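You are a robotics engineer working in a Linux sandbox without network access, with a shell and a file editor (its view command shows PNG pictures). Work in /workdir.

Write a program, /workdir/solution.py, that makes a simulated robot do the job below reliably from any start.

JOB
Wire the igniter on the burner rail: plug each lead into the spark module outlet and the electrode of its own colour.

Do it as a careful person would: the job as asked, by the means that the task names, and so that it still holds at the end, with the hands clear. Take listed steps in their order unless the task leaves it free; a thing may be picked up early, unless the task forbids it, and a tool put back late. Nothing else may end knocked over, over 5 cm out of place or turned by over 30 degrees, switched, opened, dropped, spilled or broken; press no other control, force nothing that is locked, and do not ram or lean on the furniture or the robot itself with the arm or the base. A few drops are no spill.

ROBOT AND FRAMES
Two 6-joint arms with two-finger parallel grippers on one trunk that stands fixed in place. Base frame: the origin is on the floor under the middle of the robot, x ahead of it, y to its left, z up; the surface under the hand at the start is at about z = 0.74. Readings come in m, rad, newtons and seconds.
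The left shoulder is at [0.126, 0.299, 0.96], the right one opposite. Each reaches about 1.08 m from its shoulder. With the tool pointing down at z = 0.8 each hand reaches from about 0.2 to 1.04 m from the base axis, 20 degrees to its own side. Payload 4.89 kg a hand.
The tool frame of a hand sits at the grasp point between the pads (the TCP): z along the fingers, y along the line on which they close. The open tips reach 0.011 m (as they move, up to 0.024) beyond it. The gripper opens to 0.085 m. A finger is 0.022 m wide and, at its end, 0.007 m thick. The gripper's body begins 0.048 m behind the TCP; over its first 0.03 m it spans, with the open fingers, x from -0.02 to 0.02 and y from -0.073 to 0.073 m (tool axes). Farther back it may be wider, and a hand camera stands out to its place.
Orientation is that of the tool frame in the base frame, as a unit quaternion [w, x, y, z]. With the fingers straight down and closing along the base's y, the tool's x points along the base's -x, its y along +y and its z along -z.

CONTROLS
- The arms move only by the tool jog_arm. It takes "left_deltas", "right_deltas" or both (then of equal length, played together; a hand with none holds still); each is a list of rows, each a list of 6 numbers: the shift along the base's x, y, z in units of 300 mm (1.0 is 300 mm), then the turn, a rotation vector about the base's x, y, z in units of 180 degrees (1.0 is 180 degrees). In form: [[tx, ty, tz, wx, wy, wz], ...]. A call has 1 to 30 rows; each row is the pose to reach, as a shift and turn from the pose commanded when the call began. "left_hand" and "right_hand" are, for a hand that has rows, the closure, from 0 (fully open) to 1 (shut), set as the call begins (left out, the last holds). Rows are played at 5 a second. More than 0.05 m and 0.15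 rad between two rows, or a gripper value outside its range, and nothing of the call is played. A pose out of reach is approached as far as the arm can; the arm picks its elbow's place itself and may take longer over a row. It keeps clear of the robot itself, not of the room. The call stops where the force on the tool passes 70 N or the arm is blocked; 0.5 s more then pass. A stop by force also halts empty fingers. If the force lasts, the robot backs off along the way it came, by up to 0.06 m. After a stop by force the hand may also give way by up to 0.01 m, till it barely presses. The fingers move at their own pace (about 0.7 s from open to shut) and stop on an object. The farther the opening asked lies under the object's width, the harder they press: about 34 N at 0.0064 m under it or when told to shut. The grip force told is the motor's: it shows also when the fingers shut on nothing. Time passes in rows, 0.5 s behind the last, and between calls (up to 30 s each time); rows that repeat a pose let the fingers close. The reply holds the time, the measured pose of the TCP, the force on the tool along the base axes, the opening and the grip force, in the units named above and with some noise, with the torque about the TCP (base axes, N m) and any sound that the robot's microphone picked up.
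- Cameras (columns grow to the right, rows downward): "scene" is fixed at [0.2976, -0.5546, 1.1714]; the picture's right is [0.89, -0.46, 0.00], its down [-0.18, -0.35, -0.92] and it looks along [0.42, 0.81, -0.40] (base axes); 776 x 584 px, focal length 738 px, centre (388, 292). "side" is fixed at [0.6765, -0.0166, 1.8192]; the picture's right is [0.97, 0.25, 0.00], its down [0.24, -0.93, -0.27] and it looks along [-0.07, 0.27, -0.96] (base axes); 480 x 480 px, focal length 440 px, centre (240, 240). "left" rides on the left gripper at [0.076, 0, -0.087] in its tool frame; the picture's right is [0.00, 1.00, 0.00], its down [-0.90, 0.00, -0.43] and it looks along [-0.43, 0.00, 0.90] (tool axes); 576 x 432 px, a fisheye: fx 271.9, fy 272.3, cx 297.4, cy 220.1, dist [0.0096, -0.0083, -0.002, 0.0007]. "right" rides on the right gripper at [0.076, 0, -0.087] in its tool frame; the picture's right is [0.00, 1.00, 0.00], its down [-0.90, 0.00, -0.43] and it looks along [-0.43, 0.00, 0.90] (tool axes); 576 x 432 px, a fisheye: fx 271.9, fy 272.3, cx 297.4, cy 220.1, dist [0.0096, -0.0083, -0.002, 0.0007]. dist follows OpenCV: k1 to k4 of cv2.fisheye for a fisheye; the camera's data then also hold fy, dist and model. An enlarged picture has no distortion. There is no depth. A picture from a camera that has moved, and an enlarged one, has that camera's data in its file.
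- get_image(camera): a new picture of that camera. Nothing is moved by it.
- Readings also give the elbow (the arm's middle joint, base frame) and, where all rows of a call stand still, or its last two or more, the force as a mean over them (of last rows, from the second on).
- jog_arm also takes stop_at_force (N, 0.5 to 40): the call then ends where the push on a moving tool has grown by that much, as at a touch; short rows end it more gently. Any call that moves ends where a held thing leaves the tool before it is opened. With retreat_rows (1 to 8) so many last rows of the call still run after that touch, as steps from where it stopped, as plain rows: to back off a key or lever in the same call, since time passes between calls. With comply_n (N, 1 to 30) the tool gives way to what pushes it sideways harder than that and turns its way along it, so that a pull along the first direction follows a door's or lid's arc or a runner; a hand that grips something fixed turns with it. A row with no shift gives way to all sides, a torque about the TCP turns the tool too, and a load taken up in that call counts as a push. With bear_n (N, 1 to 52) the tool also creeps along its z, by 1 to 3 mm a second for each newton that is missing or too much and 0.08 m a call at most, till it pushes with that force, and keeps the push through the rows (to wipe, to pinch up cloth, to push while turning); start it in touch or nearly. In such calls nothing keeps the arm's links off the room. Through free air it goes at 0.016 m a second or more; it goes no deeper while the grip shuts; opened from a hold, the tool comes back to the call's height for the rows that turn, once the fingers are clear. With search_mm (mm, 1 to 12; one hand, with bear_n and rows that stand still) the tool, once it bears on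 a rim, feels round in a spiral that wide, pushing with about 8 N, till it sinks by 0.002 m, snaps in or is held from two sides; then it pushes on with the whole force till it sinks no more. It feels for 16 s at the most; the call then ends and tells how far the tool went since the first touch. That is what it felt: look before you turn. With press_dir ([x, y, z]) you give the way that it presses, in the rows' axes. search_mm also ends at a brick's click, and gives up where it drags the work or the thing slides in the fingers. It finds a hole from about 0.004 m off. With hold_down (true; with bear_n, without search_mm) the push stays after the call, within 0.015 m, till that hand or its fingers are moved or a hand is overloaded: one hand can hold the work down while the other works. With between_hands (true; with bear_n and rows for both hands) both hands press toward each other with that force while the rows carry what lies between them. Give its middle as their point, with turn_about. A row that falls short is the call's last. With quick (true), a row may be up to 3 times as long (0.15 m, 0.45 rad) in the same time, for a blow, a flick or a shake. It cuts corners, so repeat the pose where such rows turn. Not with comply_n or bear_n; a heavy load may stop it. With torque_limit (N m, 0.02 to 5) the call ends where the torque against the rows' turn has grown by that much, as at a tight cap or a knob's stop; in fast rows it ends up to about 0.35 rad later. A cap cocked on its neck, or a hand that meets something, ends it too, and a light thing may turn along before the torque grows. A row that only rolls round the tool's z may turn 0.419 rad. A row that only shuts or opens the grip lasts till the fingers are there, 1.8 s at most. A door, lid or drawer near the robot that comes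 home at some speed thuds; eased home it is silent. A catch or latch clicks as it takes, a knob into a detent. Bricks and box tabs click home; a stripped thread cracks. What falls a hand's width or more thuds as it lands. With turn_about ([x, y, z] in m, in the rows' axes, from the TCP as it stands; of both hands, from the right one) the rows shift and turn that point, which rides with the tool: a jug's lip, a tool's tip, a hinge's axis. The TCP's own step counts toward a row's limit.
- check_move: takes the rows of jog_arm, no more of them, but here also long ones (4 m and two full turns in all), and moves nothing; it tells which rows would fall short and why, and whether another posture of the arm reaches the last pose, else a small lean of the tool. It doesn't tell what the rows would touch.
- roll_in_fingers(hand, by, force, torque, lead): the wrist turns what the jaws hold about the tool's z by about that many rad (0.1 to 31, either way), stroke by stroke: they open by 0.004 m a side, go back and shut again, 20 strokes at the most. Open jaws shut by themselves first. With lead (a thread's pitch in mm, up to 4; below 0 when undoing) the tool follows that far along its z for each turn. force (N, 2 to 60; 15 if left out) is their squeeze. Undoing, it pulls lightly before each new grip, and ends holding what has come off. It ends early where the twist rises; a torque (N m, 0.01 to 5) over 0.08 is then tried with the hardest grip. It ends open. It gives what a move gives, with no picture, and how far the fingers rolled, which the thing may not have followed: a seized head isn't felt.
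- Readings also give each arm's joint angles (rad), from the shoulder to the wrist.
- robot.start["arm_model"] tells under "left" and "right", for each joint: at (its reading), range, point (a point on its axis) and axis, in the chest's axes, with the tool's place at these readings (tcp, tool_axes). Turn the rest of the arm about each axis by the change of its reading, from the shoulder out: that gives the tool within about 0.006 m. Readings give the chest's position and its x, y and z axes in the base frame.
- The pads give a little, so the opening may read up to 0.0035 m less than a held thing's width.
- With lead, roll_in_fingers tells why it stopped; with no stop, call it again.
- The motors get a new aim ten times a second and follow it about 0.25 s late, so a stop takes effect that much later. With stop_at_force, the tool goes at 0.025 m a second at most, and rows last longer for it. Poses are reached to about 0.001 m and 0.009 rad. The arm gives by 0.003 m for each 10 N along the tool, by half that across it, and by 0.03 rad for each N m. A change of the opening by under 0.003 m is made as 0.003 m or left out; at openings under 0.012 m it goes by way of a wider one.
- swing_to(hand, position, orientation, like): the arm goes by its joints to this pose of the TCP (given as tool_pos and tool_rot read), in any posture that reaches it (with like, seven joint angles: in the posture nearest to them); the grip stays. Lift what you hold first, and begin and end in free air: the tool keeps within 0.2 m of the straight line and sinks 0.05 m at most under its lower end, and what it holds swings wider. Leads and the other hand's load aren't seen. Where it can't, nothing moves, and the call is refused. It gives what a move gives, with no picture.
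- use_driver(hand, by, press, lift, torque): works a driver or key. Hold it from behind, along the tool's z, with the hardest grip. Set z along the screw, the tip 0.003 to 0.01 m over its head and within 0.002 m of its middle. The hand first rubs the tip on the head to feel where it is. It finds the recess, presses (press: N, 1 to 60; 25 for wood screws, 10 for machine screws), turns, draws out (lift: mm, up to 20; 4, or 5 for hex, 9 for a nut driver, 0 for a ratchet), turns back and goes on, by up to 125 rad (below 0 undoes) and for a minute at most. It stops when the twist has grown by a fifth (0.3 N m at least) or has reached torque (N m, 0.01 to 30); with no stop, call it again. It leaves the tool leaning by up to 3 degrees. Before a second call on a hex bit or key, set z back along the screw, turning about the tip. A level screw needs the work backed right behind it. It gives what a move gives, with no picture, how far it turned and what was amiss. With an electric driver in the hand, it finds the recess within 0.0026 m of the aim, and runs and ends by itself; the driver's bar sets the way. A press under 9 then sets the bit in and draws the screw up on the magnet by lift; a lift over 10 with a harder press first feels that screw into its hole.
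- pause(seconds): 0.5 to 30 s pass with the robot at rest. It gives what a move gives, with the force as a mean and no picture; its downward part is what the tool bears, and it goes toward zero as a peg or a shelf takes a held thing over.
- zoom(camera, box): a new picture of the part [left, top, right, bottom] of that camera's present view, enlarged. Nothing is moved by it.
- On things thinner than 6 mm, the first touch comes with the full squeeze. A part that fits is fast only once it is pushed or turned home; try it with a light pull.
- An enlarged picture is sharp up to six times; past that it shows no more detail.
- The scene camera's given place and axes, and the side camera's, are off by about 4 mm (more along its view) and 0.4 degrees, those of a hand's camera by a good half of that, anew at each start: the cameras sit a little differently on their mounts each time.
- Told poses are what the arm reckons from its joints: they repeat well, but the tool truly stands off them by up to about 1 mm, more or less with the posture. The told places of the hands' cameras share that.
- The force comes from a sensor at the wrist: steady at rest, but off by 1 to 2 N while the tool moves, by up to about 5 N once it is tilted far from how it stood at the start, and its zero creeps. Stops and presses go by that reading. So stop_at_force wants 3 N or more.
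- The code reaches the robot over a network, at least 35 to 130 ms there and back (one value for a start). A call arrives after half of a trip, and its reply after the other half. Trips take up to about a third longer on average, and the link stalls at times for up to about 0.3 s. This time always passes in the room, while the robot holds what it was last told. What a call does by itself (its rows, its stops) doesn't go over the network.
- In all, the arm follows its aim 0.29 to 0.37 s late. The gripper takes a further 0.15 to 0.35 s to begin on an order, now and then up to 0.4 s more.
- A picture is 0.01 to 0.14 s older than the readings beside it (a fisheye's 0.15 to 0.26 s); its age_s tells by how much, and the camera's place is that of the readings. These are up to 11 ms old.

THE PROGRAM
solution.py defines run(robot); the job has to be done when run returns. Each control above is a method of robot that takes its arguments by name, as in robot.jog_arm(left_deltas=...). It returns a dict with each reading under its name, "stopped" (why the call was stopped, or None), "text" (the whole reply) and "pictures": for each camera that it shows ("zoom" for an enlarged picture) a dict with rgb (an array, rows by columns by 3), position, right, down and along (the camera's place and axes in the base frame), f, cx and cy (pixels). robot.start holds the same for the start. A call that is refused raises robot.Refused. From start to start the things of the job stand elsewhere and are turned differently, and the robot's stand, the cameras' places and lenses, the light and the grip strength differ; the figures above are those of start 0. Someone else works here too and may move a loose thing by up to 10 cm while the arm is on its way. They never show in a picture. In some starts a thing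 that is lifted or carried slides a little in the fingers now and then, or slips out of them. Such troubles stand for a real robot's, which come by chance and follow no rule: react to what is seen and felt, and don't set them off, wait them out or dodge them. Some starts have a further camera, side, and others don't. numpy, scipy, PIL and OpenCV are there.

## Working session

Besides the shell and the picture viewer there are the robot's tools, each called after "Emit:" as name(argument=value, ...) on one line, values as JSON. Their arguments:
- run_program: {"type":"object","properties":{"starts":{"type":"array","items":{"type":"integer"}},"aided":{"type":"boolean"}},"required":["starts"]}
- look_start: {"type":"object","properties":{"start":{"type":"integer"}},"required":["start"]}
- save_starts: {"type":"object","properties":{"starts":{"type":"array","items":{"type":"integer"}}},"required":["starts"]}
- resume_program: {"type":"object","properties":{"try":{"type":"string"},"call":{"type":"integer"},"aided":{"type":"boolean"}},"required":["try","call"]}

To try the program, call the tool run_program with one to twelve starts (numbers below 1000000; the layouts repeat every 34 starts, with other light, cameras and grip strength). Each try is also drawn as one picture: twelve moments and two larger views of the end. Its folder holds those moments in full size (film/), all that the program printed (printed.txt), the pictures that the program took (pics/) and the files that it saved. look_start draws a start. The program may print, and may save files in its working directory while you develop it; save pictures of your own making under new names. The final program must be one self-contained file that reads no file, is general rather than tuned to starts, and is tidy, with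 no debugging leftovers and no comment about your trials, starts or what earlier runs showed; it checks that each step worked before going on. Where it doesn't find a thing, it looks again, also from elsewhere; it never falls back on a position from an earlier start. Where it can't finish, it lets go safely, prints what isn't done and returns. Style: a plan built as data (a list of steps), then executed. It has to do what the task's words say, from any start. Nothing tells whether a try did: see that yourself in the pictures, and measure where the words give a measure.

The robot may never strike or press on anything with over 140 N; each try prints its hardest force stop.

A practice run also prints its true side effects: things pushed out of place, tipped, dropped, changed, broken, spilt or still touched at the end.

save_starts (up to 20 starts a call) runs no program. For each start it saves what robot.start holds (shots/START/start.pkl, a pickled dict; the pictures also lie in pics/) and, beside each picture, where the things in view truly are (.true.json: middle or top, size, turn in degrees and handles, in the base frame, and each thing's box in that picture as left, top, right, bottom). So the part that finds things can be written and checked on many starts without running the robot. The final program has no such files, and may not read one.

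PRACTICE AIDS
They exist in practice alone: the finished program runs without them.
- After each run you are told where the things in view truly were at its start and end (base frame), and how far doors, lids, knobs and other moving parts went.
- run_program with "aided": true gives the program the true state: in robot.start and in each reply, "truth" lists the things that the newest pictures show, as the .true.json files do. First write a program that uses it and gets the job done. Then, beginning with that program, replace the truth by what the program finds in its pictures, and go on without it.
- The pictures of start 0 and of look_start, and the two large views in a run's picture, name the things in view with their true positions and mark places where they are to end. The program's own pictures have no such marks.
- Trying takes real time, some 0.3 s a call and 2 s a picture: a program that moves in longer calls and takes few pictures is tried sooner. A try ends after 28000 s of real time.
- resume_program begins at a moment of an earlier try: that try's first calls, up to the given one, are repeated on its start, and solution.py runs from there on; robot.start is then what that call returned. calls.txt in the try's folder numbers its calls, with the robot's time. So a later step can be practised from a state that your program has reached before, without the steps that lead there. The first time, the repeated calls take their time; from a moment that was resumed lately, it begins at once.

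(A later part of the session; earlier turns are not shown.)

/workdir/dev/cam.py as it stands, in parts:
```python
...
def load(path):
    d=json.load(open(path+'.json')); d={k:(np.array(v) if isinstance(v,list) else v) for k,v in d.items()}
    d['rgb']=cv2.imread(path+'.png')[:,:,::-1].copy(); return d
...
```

Emit:
run_program(starts=[2,6,7,11,27,29], aided=true)

```text
start 2: the program ran to its end; ended at 64 s after 44 calls; force stops 0; side effects: none; picture: runs/008_start2/film.png
truly, at the start (base frame, m): yellow igniter lead middle [0.8, 0.795, 0.746]; yellow plug middle [0.692, 0.777, 0.75], turned -68.0 degrees; yellow plug middle [0.71, 0.732, 0.75], turned -68.0 degrees; blue igniter lead middle [0.843, 0.687, 0.746]; blue plug middle [0.736, 0.669, 0.75], turned -68.0 degrees; blue plug middle [0.754, 0.625, 0.75], turned -68.0 degrees; red igniter lead middle [0.771, 0.104, 0.746]; red plug middle [0.663, 0.115, 0.75], turned -84.0 degrees; red plug middle [0.668, 0.068, 0.75], turned -84.0 degrees; green igniter lead middle [0.784, -0.012, 0.746]; green plug middle [0.676, 0.0, 0.75], turned -84.0 degrees; green plug middle [0.681, -0.048, 0.75], turned -84.0 degrees; second lead tray middle [0.745, 0.042, 0.747], turned -84.0 degrees; burner rail middle [0.687, 0.377, 0.766], turned -91.0 degrees
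truly, at the end (base frame, m): yellow igniter lead middle [0.7, 0.425, 0.806]; yellow plug middle [0.717, 0.589, 0.753], turned 167.0 degrees; yellow plug middle [0.621, 0.327, 0.803], turned -91.0 degrees; blue igniter lead middle [0.843, 0.687, 0.746]; blue plug middle [0.736, 0.669, 0.75], turned -68.0 degrees; blue plug middle [0.754, 0.625, 0.75], turned -68.0 degrees; red igniter lead middle [0.771, 0.104, 0.746]; red plug middle [0.663, 0.115, 0.75], turned -84.0 degrees; red plug middle [0.668, 0.068, 0.75], turned -84.0 degrees; green igniter lead middle [0.784, -0.012, 0.746]; green plug middle [0.676, 0.0, 0.75], turned -84.0 degrees; green plug middle [0.681, -0.048, 0.75], turned -84.0 degrees; burner rail middle [0.687, 0.377, 0.766], turned -91.0 degrees; second lead tray middle [0.745, 0.042, 0.747], turned -84.0 degrees; first lead tray middle [0.791, 0.728, 0.747], turned -68.0 degrees
green 0 plug [0.676, 0.0, 0.75] rail frame [-0.004 -0.377 -0.042] -84.0 90
alpha 40.0
red 0 plug [0.663, 0.115, 0.75] rail frame [-0.019 -0.262 -0.042] -84.0 90
alpha 45.0
blue 0 plug [0.754, 0.625, 0.75] rail frame [ 0.063  0.249 -0.042] -68.0 90
alpha 35.0
yellow 0 plug [0.71, 0.732, 0.75] rail frame [ 0.017  0.355 -0.042] -68.0 90
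alpha 35.0
down t 42.9 F [2.2, -0.8, 0.9] gap 0.0305 []
grip t 44.1 F [2.3, -1.1, 1.3] gap 0.0127 []
hover t 51.5 F [-3.7, 2.4, -2.3] gap 0.0127 []
STOP stopped in row 11 (left hand): it sank and bears again, or is held from two sides; the commanded pose is now the measured one
insert t 57.2 F [-2.5, 2.6, 0.0] gap 0.0127 ['the left tool went since the first touch: [-0.0008, 0.0001, -0.0109]', 'heard: snap', 'stopped in row 11 (left hand): it sank and bears again, or is held from two sides; the commanded pose is now the measured one']
out t 59.6 F [-3.4, 2.4, -2.1] gap 0.0225 []

start 6: the program ran to its end; ended at 69 s after 44 calls; force stops 0; side effects: none; picture: runs/008_start6/film.png
truly, at the start (base frame, m): yellow igniter lead middle [0.84, 0.666, 0.746]; yellow plug middle [0.734, 0.688, 0.75], turned -89.0 degrees; yellow plug middle [0.734, 0.64, 0.75], turned -89.0 degrees; blue igniter lead middle [0.842, 0.55, 0.746]; blue plug middle [0.735, 0.572, 0.75], turned -89.0 degrees; blue plug middle [0.736, 0.524, 0.75], turned -89.0 degrees; red igniter lead middle [0.815, 0.028, 0.746]; red plug middle [0.708, 0.051, 0.75], turned -90.0 degrees; red plug middle [0.708, 0.004, 0.75], turned -90.0 degrees; green igniter lead middle [0.814, -0.089, 0.746]; green plug middle [0.708, -0.064, 0.75], turned -90.0 degrees; green plug middle [0.708, -0.113, 0.75], turned -90.0 degrees; second lead tray middle [0.782, -0.031, 0.747], turned -90.0 degrees; burner rail middle [0.744, 0.295, 0.766], turned -84.0 degrees; first lead tray middle [0.809, 0.607, 0.747], turned -89.0 degrees
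truly, at the end (base frame, m): yellow igniter lead middle [0.732, 0.355, 0.817]; yellow plug middle [0.703, 0.515, 0.753], turned -173.0 degrees; yellow plug middle [0.685, 0.237, 0.803], turned -83.0 degrees; blue igniter lead middle [0.841, 0.547, 0.746]; blue plug middle [0.737, 0.541, 0.751], turned -70.0 degrees; blue plug middle [0.736, 0.524, 0.75], turned -89.0 degrees; red igniter lead middle [0.815, 0.028, 0.746]; red plug middle [0.708, 0.051, 0.75], turned -90.0 degrees; red plug middle [0.708, 0.004, 0.75], turned -90.0 degrees; green igniter lead middle [0.814, -0.089, 0.746]; green plug middle [0.708, -0.064, 0.75], turned -90.0 degrees; green plug middle [0.708, -0.113, 0.75], turned -90.0 degrees; burner rail middle [0.744, 0.295, 0.766], turned -84.0 degrees; first lead tray middle [0.809, 0.607, 0.747], turned -89.0 degrees; second lead tray middle [0.782, -0.031, 0.747], turned -90.0 degrees
green 0 plug [0.708, -0.064, 0.75] rail frame [-0.073 -0.353 -0.042] -90.0 90
alpha 20.0
red 0 plug [0.708, 0.051, 0.75] rail frame [-0.061 -0.239 -0.042] -90.0 90
alpha 35.0
blue 0 plug [0.736, 0.524, 0.75] rail frame [ 0.016  0.229 -0.042] -89.0 90
alpha 45.0
yellow 0 plug [0.734, 0.64, 0.75] rail frame [ 0.026  0.344 -0.042] -89.0 90
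alpha 40.0
down t 46.3 F [-1.6, 0.9, -0.7] gap 0.03 []
grip t 47.7 F [-1.5, 0.9, -0.5] gap 0.0127 []
hover t 55.9 F [1.7, -1.5, 0.0] gap 0.0127 []
STOP stopped in row 11 (left hand): it sank and bears again, or is held from two sides; the commanded pose is now the measured one
insert t 62.0 F [2.1, -2.0, 1.7] gap 0.0127 ['the left tool went since the first touch: [-0.001, 0.0, -0.011]', 'heard: snap', 'stopped in row 11 (left hand): it sank and bears again, or is held from two sides; the commanded pose is now the measured one']
out t 64.9 F [1.1, -1.4, -0.1] gap 0.0224 []

start 7: the program ran to its end; ended at 65 s after 44 calls; force stops 0; side effects: none; picture: runs/008_start7/film.png
truly, at the start (base frame, m): yellow igniter lead middle [0.791, 0.721, 0.746]; yellow plug middle [0.687, 0.756, 0.75], turned -96.0 degrees; yellow plug middle [0.682, 0.708, 0.75], turned -96.0 degrees; blue igniter lead middle [0.778, 0.605, 0.746]; blue plug middle [0.675, 0.64, 0.75], turned -96.0 degrees; blue plug middle [0.67, 0.593, 0.75], turned -96.0 degrees; red igniter lead middle [0.782, 0.083, 0.746]; red plug middle [0.675, 0.101, 0.75], turned -87.0 degrees; red plug middle [0.677, 0.054, 0.75], turned -87.0 degrees; green igniter lead middle [0.788, -0.033, 0.746]; green plug middle [0.68, -0.014, 0.75], turned -87.0 degrees; green plug middle [0.683, -0.062, 0.75], turned -87.0 degrees; first lead tray middle [0.752, 0.666, 0.747], turned -96.0 degrees; second lead tray middle [0.753, 0.023, 0.747], turned -87.0 degrees; burner rail middle [0.718, 0.342, 0.766], turned -80.0 degrees
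truly, at the end (base frame, m): yellow igniter lead middle [0.714, 0.399, 0.818]; yellow plug middle [0.699, 0.564, 0.758], turned 180.0 degrees; yellow plug middle [0.663, 0.281, 0.803], turned -79.0 degrees; blue igniter lead middle [0.775, 0.593, 0.746]; blue plug middle [0.669, 0.596, 0.751], turned -87.0 degrees; blue plug middle [0.67, 0.581, 0.751], turned -94.0 degrees; red igniter lead middle [0.782, 0.083, 0.746]; red plug middle [0.675, 0.101, 0.75], turned -87.0 degrees; red plug middle [0.677, 0.054, 0.75], turned -87.0 degrees; green igniter lead middle [0.788, -0.033, 0.746]; green plug middle [0.68, -0.014, 0.75], turned -87.0 degrees; green plug middle [0.683, -0.062, 0.75], turned -87.0 degrees; burner rail middle [0.718, 0.342, 0.766], turned -80.0 degrees; first lead tray middle [0.752, 0.666, 0.747], turned -96.0 degrees; second lead tray middle [0.753, 0.023, 0.747], turned -87.0 degrees
green 0 plug [0.68, -0.014, 0.75] rail frame [-0.099 -0.344 -0.042] -87.0 90
alpha 35.0
red 0 plug [0.675, 0.101, 0.75] rail frame [-0.084 -0.23  -0.042] -87.0 90
alpha 45.0
blue 0 plug [0.67, 0.593, 0.75] rail frame [-0.004  0.256 -0.042] -96.0 90
alpha 45.0
yellow 0 plug [0.682, 0.708, 0.75] rail frame [ 0.028  0.367 -0.042] -96.0 90
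alpha 45.0
down t 43.7 F [-0.3, 2.6, -1.1] gap 0.0294 []
grip t 45.0 F [-0.3, 2.6, -1.0] gap 0.0128 []
hover t 52.7 F [-0.1, -0.5, 1.9] gap 0.0128 []
STOP stopped in row 11 (left hand): it sank and bears again, or is held from two sides; the commanded pose is now the measured one
insert t 58.3 F [-0.1, 0.8, 3.9] gap 0.0128 ['the left tool went since the first touch: [-0.0013, -0.0001, -0.0115]', 'heard: snap', 'stopped in row 11 (left hand): it sank and bears again, or is held from two sides; the commanded pose is now the measured one']
out t 60.9 F [-0.4, -0.4, 1.5] gap 0.0218 []

start 11: the program ran to its end; ended at 67 s after 44 calls; force stops 0; side effects: none; picture: runs/008_start11/film.png
truly, at the start (base frame, m): yellow igniter lead middle [0.742, 0.81, 0.746]; yellow plug middle [0.633, 0.808, 0.75], turned -77.0 degrees; yellow plug middle [0.644, 0.762, 0.75], turned -77.0 degrees; blue igniter lead middle [0.768, 0.697, 0.746]; blue plug middle [0.659, 0.695, 0.75], turned -77.0 degrees; blue plug middle [0.67, 0.649, 0.75], turned -77.0 degrees; red igniter lead middle [0.771, 0.129, 0.746]; red plug middle [0.662, 0.128, 0.75], turned -77.0 degrees; red plug middle [0.673, 0.081, 0.75], turned -77.0 degrees; green igniter lead middle [0.797, 0.015, 0.746]; green plug middle [0.688, 0.015, 0.75], turned -77.0 degrees; green plug middle [0.699, -0.032, 0.75], turned -77.0 degrees; second lead tray middle [0.753, 0.065, 0.747], turned -77.0 degrees
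truly, at the end (base frame, m): yellow igniter lead middle [0.662, 0.46, 0.802]; yellow plug middle [0.625, 0.619, 0.753], turned -176.0 degrees; yellow plug middle [0.613, 0.351, 0.803], turned -94.0 degrees; blue igniter lead middle [0.768, 0.698, 0.746]; blue plug middle [0.66, 0.693, 0.75], turned -72.0 degrees; blue plug middle [0.67, 0.649, 0.75], turned -77.0 degrees; red igniter lead middle [0.771, 0.129, 0.746]; red plug middle [0.662, 0.128, 0.75], turned -77.0 degrees; red plug middle [0.673, 0.081, 0.75], turned -77.0 degrees; green igniter lead middle [0.797, 0.015, 0.746]; green plug middle [0.688, 0.015, 0.75], turned -77.0 degrees; green plug middle [0.699, -0.032, 0.75], turned -77.0 degrees; burner rail middle [0.683, 0.396, 0.766], turned -95.0 degrees; second lead tray middle [0.753, 0.065, 0.747], turned -77.0 degrees; first lead tray middle [0.723, 0.746, 0.747], turned -77.0 degrees
green 0 plug [0.688, 0.015, 0.75] rail frame [ 0.038 -0.379 -0.042] -77.0 90
alpha 40.0
red 0 plug [0.662, 0.128, 0.75] rail frame [ 0.002 -0.269 -0.042] -77.0 90
alpha 45.0
blue 0 plug [0.67, 0.649, 0.75] rail frame [-0.035  0.251 -0.042] -77.0 90
alpha 45.0
yellow 0 plug [0.644, 0.762, 0.75] rail frame [-0.071  0.361 -0.042] -77.0 90
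alpha 45.0
down t 45.4 F [-0.8, -0.3, 0.7] gap 0.03 []
grip t 47.0 F [-0.3, -0.5, 0.5] gap 0.0127 []
hover t 54.7 F [-0.5, 2.0, -1.8] gap 0.0127 []
STOP stopped in row 11 (left hand): it sank and bears again, or is held from two sides; the commanded pose is now the measured one
insert t 60.2 F [-0.9, 2.9, 0.1] gap 0.0127 ['the left tool went since the first touch: [-0.0022, 0.0006, -0.0136]', 'heard: snap', 'stopped in row 11 (left hand): it sank and bears again, or is held from two sides; the commanded pose is now the measured one']
out t 62.9 F [-0.2, 1.1, -2.5] gap 0.0224 []

start 27: the program ran to its end; ended at 64 s after 44 calls; force stops 0; side effects: none; picture: runs/008_start27/film.png
truly, at the start (base frame, m): yellow igniter lead middle [0.744, 0.795, 0.746]; yellow plug middle [0.638, 0.821, 0.75], turned -92.0 degrees; yellow plug middle [0.636, 0.774, 0.75], turned -92.0 degrees; blue igniter lead middle [0.74, 0.679, 0.746]; blue plug middle [0.635, 0.706, 0.75], turned -92.0 degrees; blue plug middle [0.633, 0.658, 0.75], turned -92.0 degrees; red igniter lead middle [0.821, 0.12, 0.746]; red plug middle [0.712, 0.107, 0.75], turned -71.0 degrees; red plug middle [0.728, 0.062, 0.75], turned -71.0 degrees; green igniter lead middle [0.859, 0.01, 0.746]; green plug middle [0.751, -0.003, 0.75], turned -71.0 degrees; green plug middle [0.767, -0.048, 0.75], turned -71.0 degrees; burner rail middle [0.707, 0.405, 0.766], turned -92.0 degrees
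truly, at the end (base frame, m): yellow igniter lead middle [0.697, 0.449, 0.795]; yellow plug middle [0.668, 0.606, 0.758], turned -176.0 degrees; yellow plug middle [0.64, 0.356, 0.803], turned -92.0 degrees; blue igniter lead middle [0.739, 0.675, 0.746]; blue plug middle [0.633, 0.686, 0.751], turned -85.0 degrees; blue plug middle [0.633, 0.657, 0.75], turned -90.0 degrees; red igniter lead middle [0.821, 0.12, 0.746]; red plug middle [0.712, 0.107, 0.75], turned -71.0 degrees; red plug middle [0.728, 0.062, 0.75], turned -71.0 degrees; green igniter lead middle [0.859, 0.01, 0.746]; green plug middle [0.751, -0.003, 0.75], turned -71.0 degrees; green plug middle [0.767, -0.048, 0.75], turned -71.0 degrees; burner rail middle [0.707, 0.405, 0.766], turned -92.0 degrees; first lead tray middle [0.709, 0.738, 0.747], turned -92.0 degrees; second lead tray middle [0.809, 0.054, 0.747], turned -71.0 degrees
green 0 plug [0.751, -0.003, 0.75] rail frame [ 0.058 -0.406 -0.042] -71.0 90
alpha 25.0
red 0 plug [0.712, 0.107, 0.75] rail frame [ 0.015 -0.298 -0.042] -71.0 90
alpha 45.0
blue 0 plug [0.633, 0.658, 0.75] rail frame [-0.083  0.25  -0.042] -92.0 90
alpha 45.0
yellow 0 plug [0.636, 0.774, 0.75] rail frame [-0.084  0.366 -0.042] -92.0 90
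alpha 45.0
down t 42.8 F [-0.3, -0.6, -1.1] gap 0.03 []
grip t 44.3 F [0.1, -0.6, -1.0] gap 0.0129 []
hover t 52.1 F [0.8, -0.3, 2.1] gap 0.0129 []
STOP stopped in row 11 (left hand): it sank and bears again, or is held from two sides; the commanded pose is now the measured one
insert t 57.8 F [0.6, -1.4, 3.5] gap 0.0129 ['the left tool went since the first touch: [-0.0011, -0.0001, -0.0107]', 'heard: snap', 'stopped in row 11 (left hand): it sank and bears again, or is held from two sides; the commanded pose is now the measured one']
out t 60.5 F [0.5, -0.5, 1.9] gap 0.0222 []

start 29: the program ran to its end; ended at 71 s after 44 calls; force stops 0; side effects: none; picture: runs/008_start29/film.png
truly, at the start (base frame, m): yellow igniter lead middle [0.833, 0.684, 0.746]; yellow plug middle [0.724, 0.687, 0.75], turned -79.0 degrees; yellow plug middle [0.733, 0.64, 0.75], turned -79.0 degrees; blue igniter lead middle [0.855, 0.57, 0.746]; blue plug middle [0.746, 0.573, 0.75], turned -79.0 degrees; blue plug middle [0.755, 0.526, 0.75], turned -79.0 degrees; red igniter lead middle [0.719, -0.006, 0.746]; red plug middle [0.614, 0.022, 0.75], turned -92.0 degrees; red plug middle [0.612, -0.026, 0.75], turned -92.0 degrees; green igniter lead middle [0.714, -0.122, 0.746]; green plug middle [0.609, -0.094, 0.75], turned -92.0 degrees; green plug middle [0.607, -0.142, 0.75], turned -92.0 degrees; second lead tray middle [0.684, -0.063, 0.747], turned -92.0 degrees; burner rail middle [0.74, 0.298, 0.766], turned -95.0 degrees
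truly, at the end (base frame, m): yellow igniter lead middle [0.733, 0.343, 0.798]; yellow plug middle [0.71, 0.499, 0.753], turned 177.0 degrees; yellow plug middle [0.67, 0.253, 0.803], turned -95.0 degrees; blue igniter lead middle [0.854, 0.571, 0.746]; blue plug middle [0.746, 0.572, 0.75], turned -75.0 degrees; blue plug middle [0.755, 0.526, 0.75], turned -79.0 degrees; red igniter lead middle [0.719, -0.006, 0.746]; red plug middle [0.614, 0.022, 0.75], turned -92.0 degrees; red plug middle [0.612, -0.026, 0.75], turned -92.0 degrees; green igniter lead middle [0.714, -0.122, 0.746]; green plug middle [0.609, -0.094, 0.75], turned -92.0 degrees; green plug middle [0.607, -0.142, 0.75], turned -92.0 degrees; burner rail middle [0.74, 0.298, 0.766], turned -95.0 degrees; first lead tray middle [0.812, 0.621, 0.747], turned -79.0 degrees; second lead tray middle [0.684, -0.063, 0.747], turned -92.0 degrees
green 0 plug [0.609, -0.094, 0.75] rail frame [-0.096 -0.402 -0.042] -92.0 90
alpha 40.0
red 0 plug [0.614, 0.022, 0.75] rail frame [-0.101 -0.286 -0.042] -92.0 90
alpha 45.0
blue 0 plug [0.755, 0.526, 0.75] rail frame [-0.005  0.228 -0.042] -79.0 90
alpha 40.0
yellow 0 plug [0.733, 0.64, 0.75] rail frame [-0.037  0.34  -0.042] -79.0 90
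alpha 40.0
down t 47.1 F [-0.5, 0.8, -1.2] gap 0.0304 []
grip t 48.7 F [-0.5, 0.6, -0.8] gap 0.0128 []
hover t 57.0 F [-0.3, 0.3, 1.5] gap 0.0128 []
STOP stopped in row 11 (left hand): it sank and bears again, or is held from two sides; the commanded pose is now the measured one
insert t 63.3 F [0.0, 0.6, 3.6] gap 0.0128 ['the left tool went since the first touch: [-0.0013, -0.0002, -0.0113]', 'heard: snap', 'stopped in row 11 (left hand): it sank and bears again, or is held from two sides; the commanded pose is now the measured one']
out t 66.3 F [-0.6, -0.2, 1.6] gap 0.0216 []
```

```bash
cd /workdir; python3 - <<'E'
import pickle,cv2,numpy as np,glob
rows=[]
for s in (2,6,7,11,27,29):
    log=pickle.load(open(glob.glob(f'runs/008_start{s}/log*')[0],'rb'))
    ims=[]
    for i in (1,4,10,12,15,16):
        e=log[i]; im=e['pic']['rgb'][:,:,::-1]
        im=cv2.resize(im,(250,250),interpolation=cv2.INTER_AREA); cv2.putText(im,f"{s}:{i} {e['tag']}",(4,14),0,0.45,(0,255,255),1); ims.append(im)
    rows.append(np.hstack(ims))
print([(i,e['tag']) for i,e in enumerate(log)])
cv2.imwrite('m1.png',np.vstack(rows))
E
```

```text
[(0, 'overview'), (1, 'rail'), (2, 'rail'), (3, 'rail'), (4, 'rail'), (5, 'tray green'), (6, 'trayz green'), (7, 'plug1 green'), (8, 'plug1 red'), (9, 'tray blue'), (10, 'trayz blue'), (11, 'plug1 blue'), (12, 'plug1 yellow'), (13, 'plug2 yellow'), (14, 'held0 yellow'), (15, 'held1 yellow'), (16, 'hover yellow'), (17, 'after yellow')]
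```

View /workdir/m1.png

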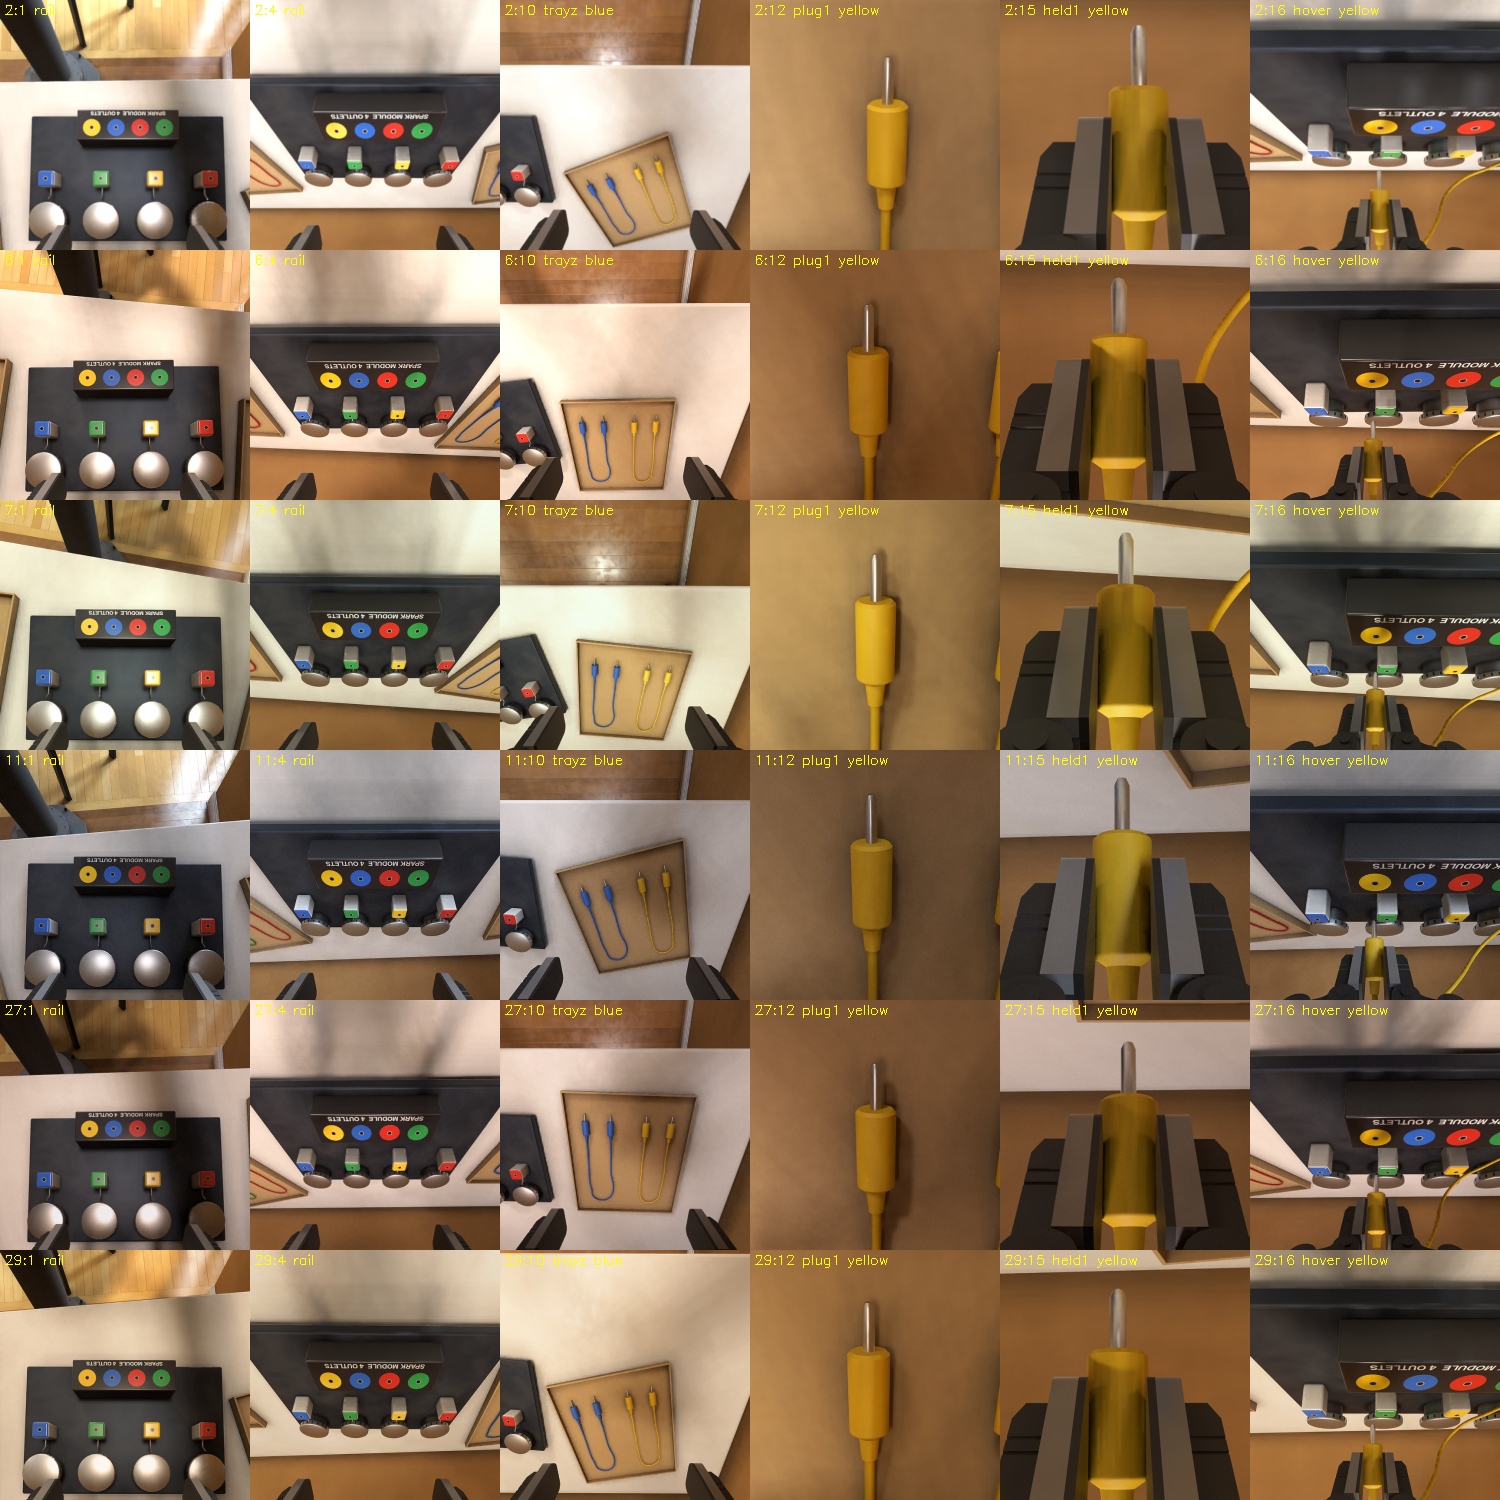

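```bash
cd /workdir; cat > dev/c2.py <<'E'
import sys; sys.path.insert(0,'dev')
from cam import *
import pickle,glob
def logs():
    out={0:pickle.load(open('runs/007_start0/log_288.pkl','rb'))}
    for s in (2,6,7,11,27,29): out[s]=pickle.load(open(glob.glob(f'runs/008_start{s}/log*')[0],'rb'))
    return out
def white(p):
    a=p['rgb'].reshape(-1,3).astype(float); top=a.max(1); sat=(top-a.min(1))/(top+1)
    m=(sat<0.35)&(top<250)&(top>0.55*np.percentile(top,95)); w=np.median(a[m]/a[m].mean(1,keepdims=True),0); return w
def strength(rgb,w,col):
    a=cv2.GaussianBlur(rgb.astype(np.float32),(0,0),0.8)/w.astype(np.float32); r,g,b=a[...,0],a[...,1],a[...,2]; top=a.max(2)+12
    if col=='red': s=(r-np.maximum(g,b)-0.6*np.abs(g-b))
    if col=='green': s=1.4*(g-np.maximum(r,b))
    if col=='blue': s=1.0*(b-0.5*(r+g))-0.8*np.maximum(r-g,0)
    if col=='yellow': s=np.minimum((g-b)-0.5*(r-g),r-b-2*np.maximum(g-r,0))
    return s/top
if __name__=='__main__':
    Lg=logs(); rows=[]
    for s,log in Lg.items():
        w=white(log[0]['pic']); print(s,w.round(3),[white(e['pic']).round(2) for e in log if e['tag'].startswith('tray ')][:2])
        ims=[]
        idx=(10,12,14,15) if s else (21,22,32,25)
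        for i in idx:
            f=strength(log[i]['pic']['rgb'],w,'yellow'); ims.append(f)
        for col in ('red','green','blue'): ims.append(strength(log[16 if s else 66]['pic']['rgb'] if col=='blue' else log[6 if s else 45]['pic']['rgb'],w,col))
        rows.append(np.hstack([cv2.resize(cv2.applyColorMap(np.clip(f*255/0.8,0,255).astype(np.uint8),cv2.COLORMAP_TURBO),(200,200),interpolation=cv2.INTER_AREA) for f in ims]))
    bar=cv2.applyColorMap(np.tile(np.linspace(0,255,1400).astype(np.uint8),(20,1)),cv2.COLORMAP_TURBO); bar[:,::175]=255
    cv2.imwrite('m1.png',np.vstack(rows+[bar]))
E
python3 dev/c2.py
```

```text
0 [1.067 0.992 0.941] [array([1.06, 0.99, 0.94]), array([1.07, 0.99, 0.94])]
2 [1.064 0.998 0.938] [array([1.07, 1.  , 0.93]), array([1.07, 0.99, 0.94])]
6 [1.14 0.99 0.87] [array([1.14, 0.99, 0.87]), array([1.14, 0.99, 0.87])]
7 [1.079 1.032 0.889] [array([1.07, 1.03, 0.9 ]), array([1.06, 1.03, 0.9 ])]
11 [1.06  0.988 0.953] [array([1.06, 0.99, 0.95]), array([1.06, 0.99, 0.95])]
27 [1.1   0.985 0.916] [array([1.12, 0.99, 0.89]), array([1.1 , 0.98, 0.92])]
29 [1.123 1.01  0.867] [array([1.14, 1.01, 0.85]), array([1.15, 1.01, 0.85])]
```

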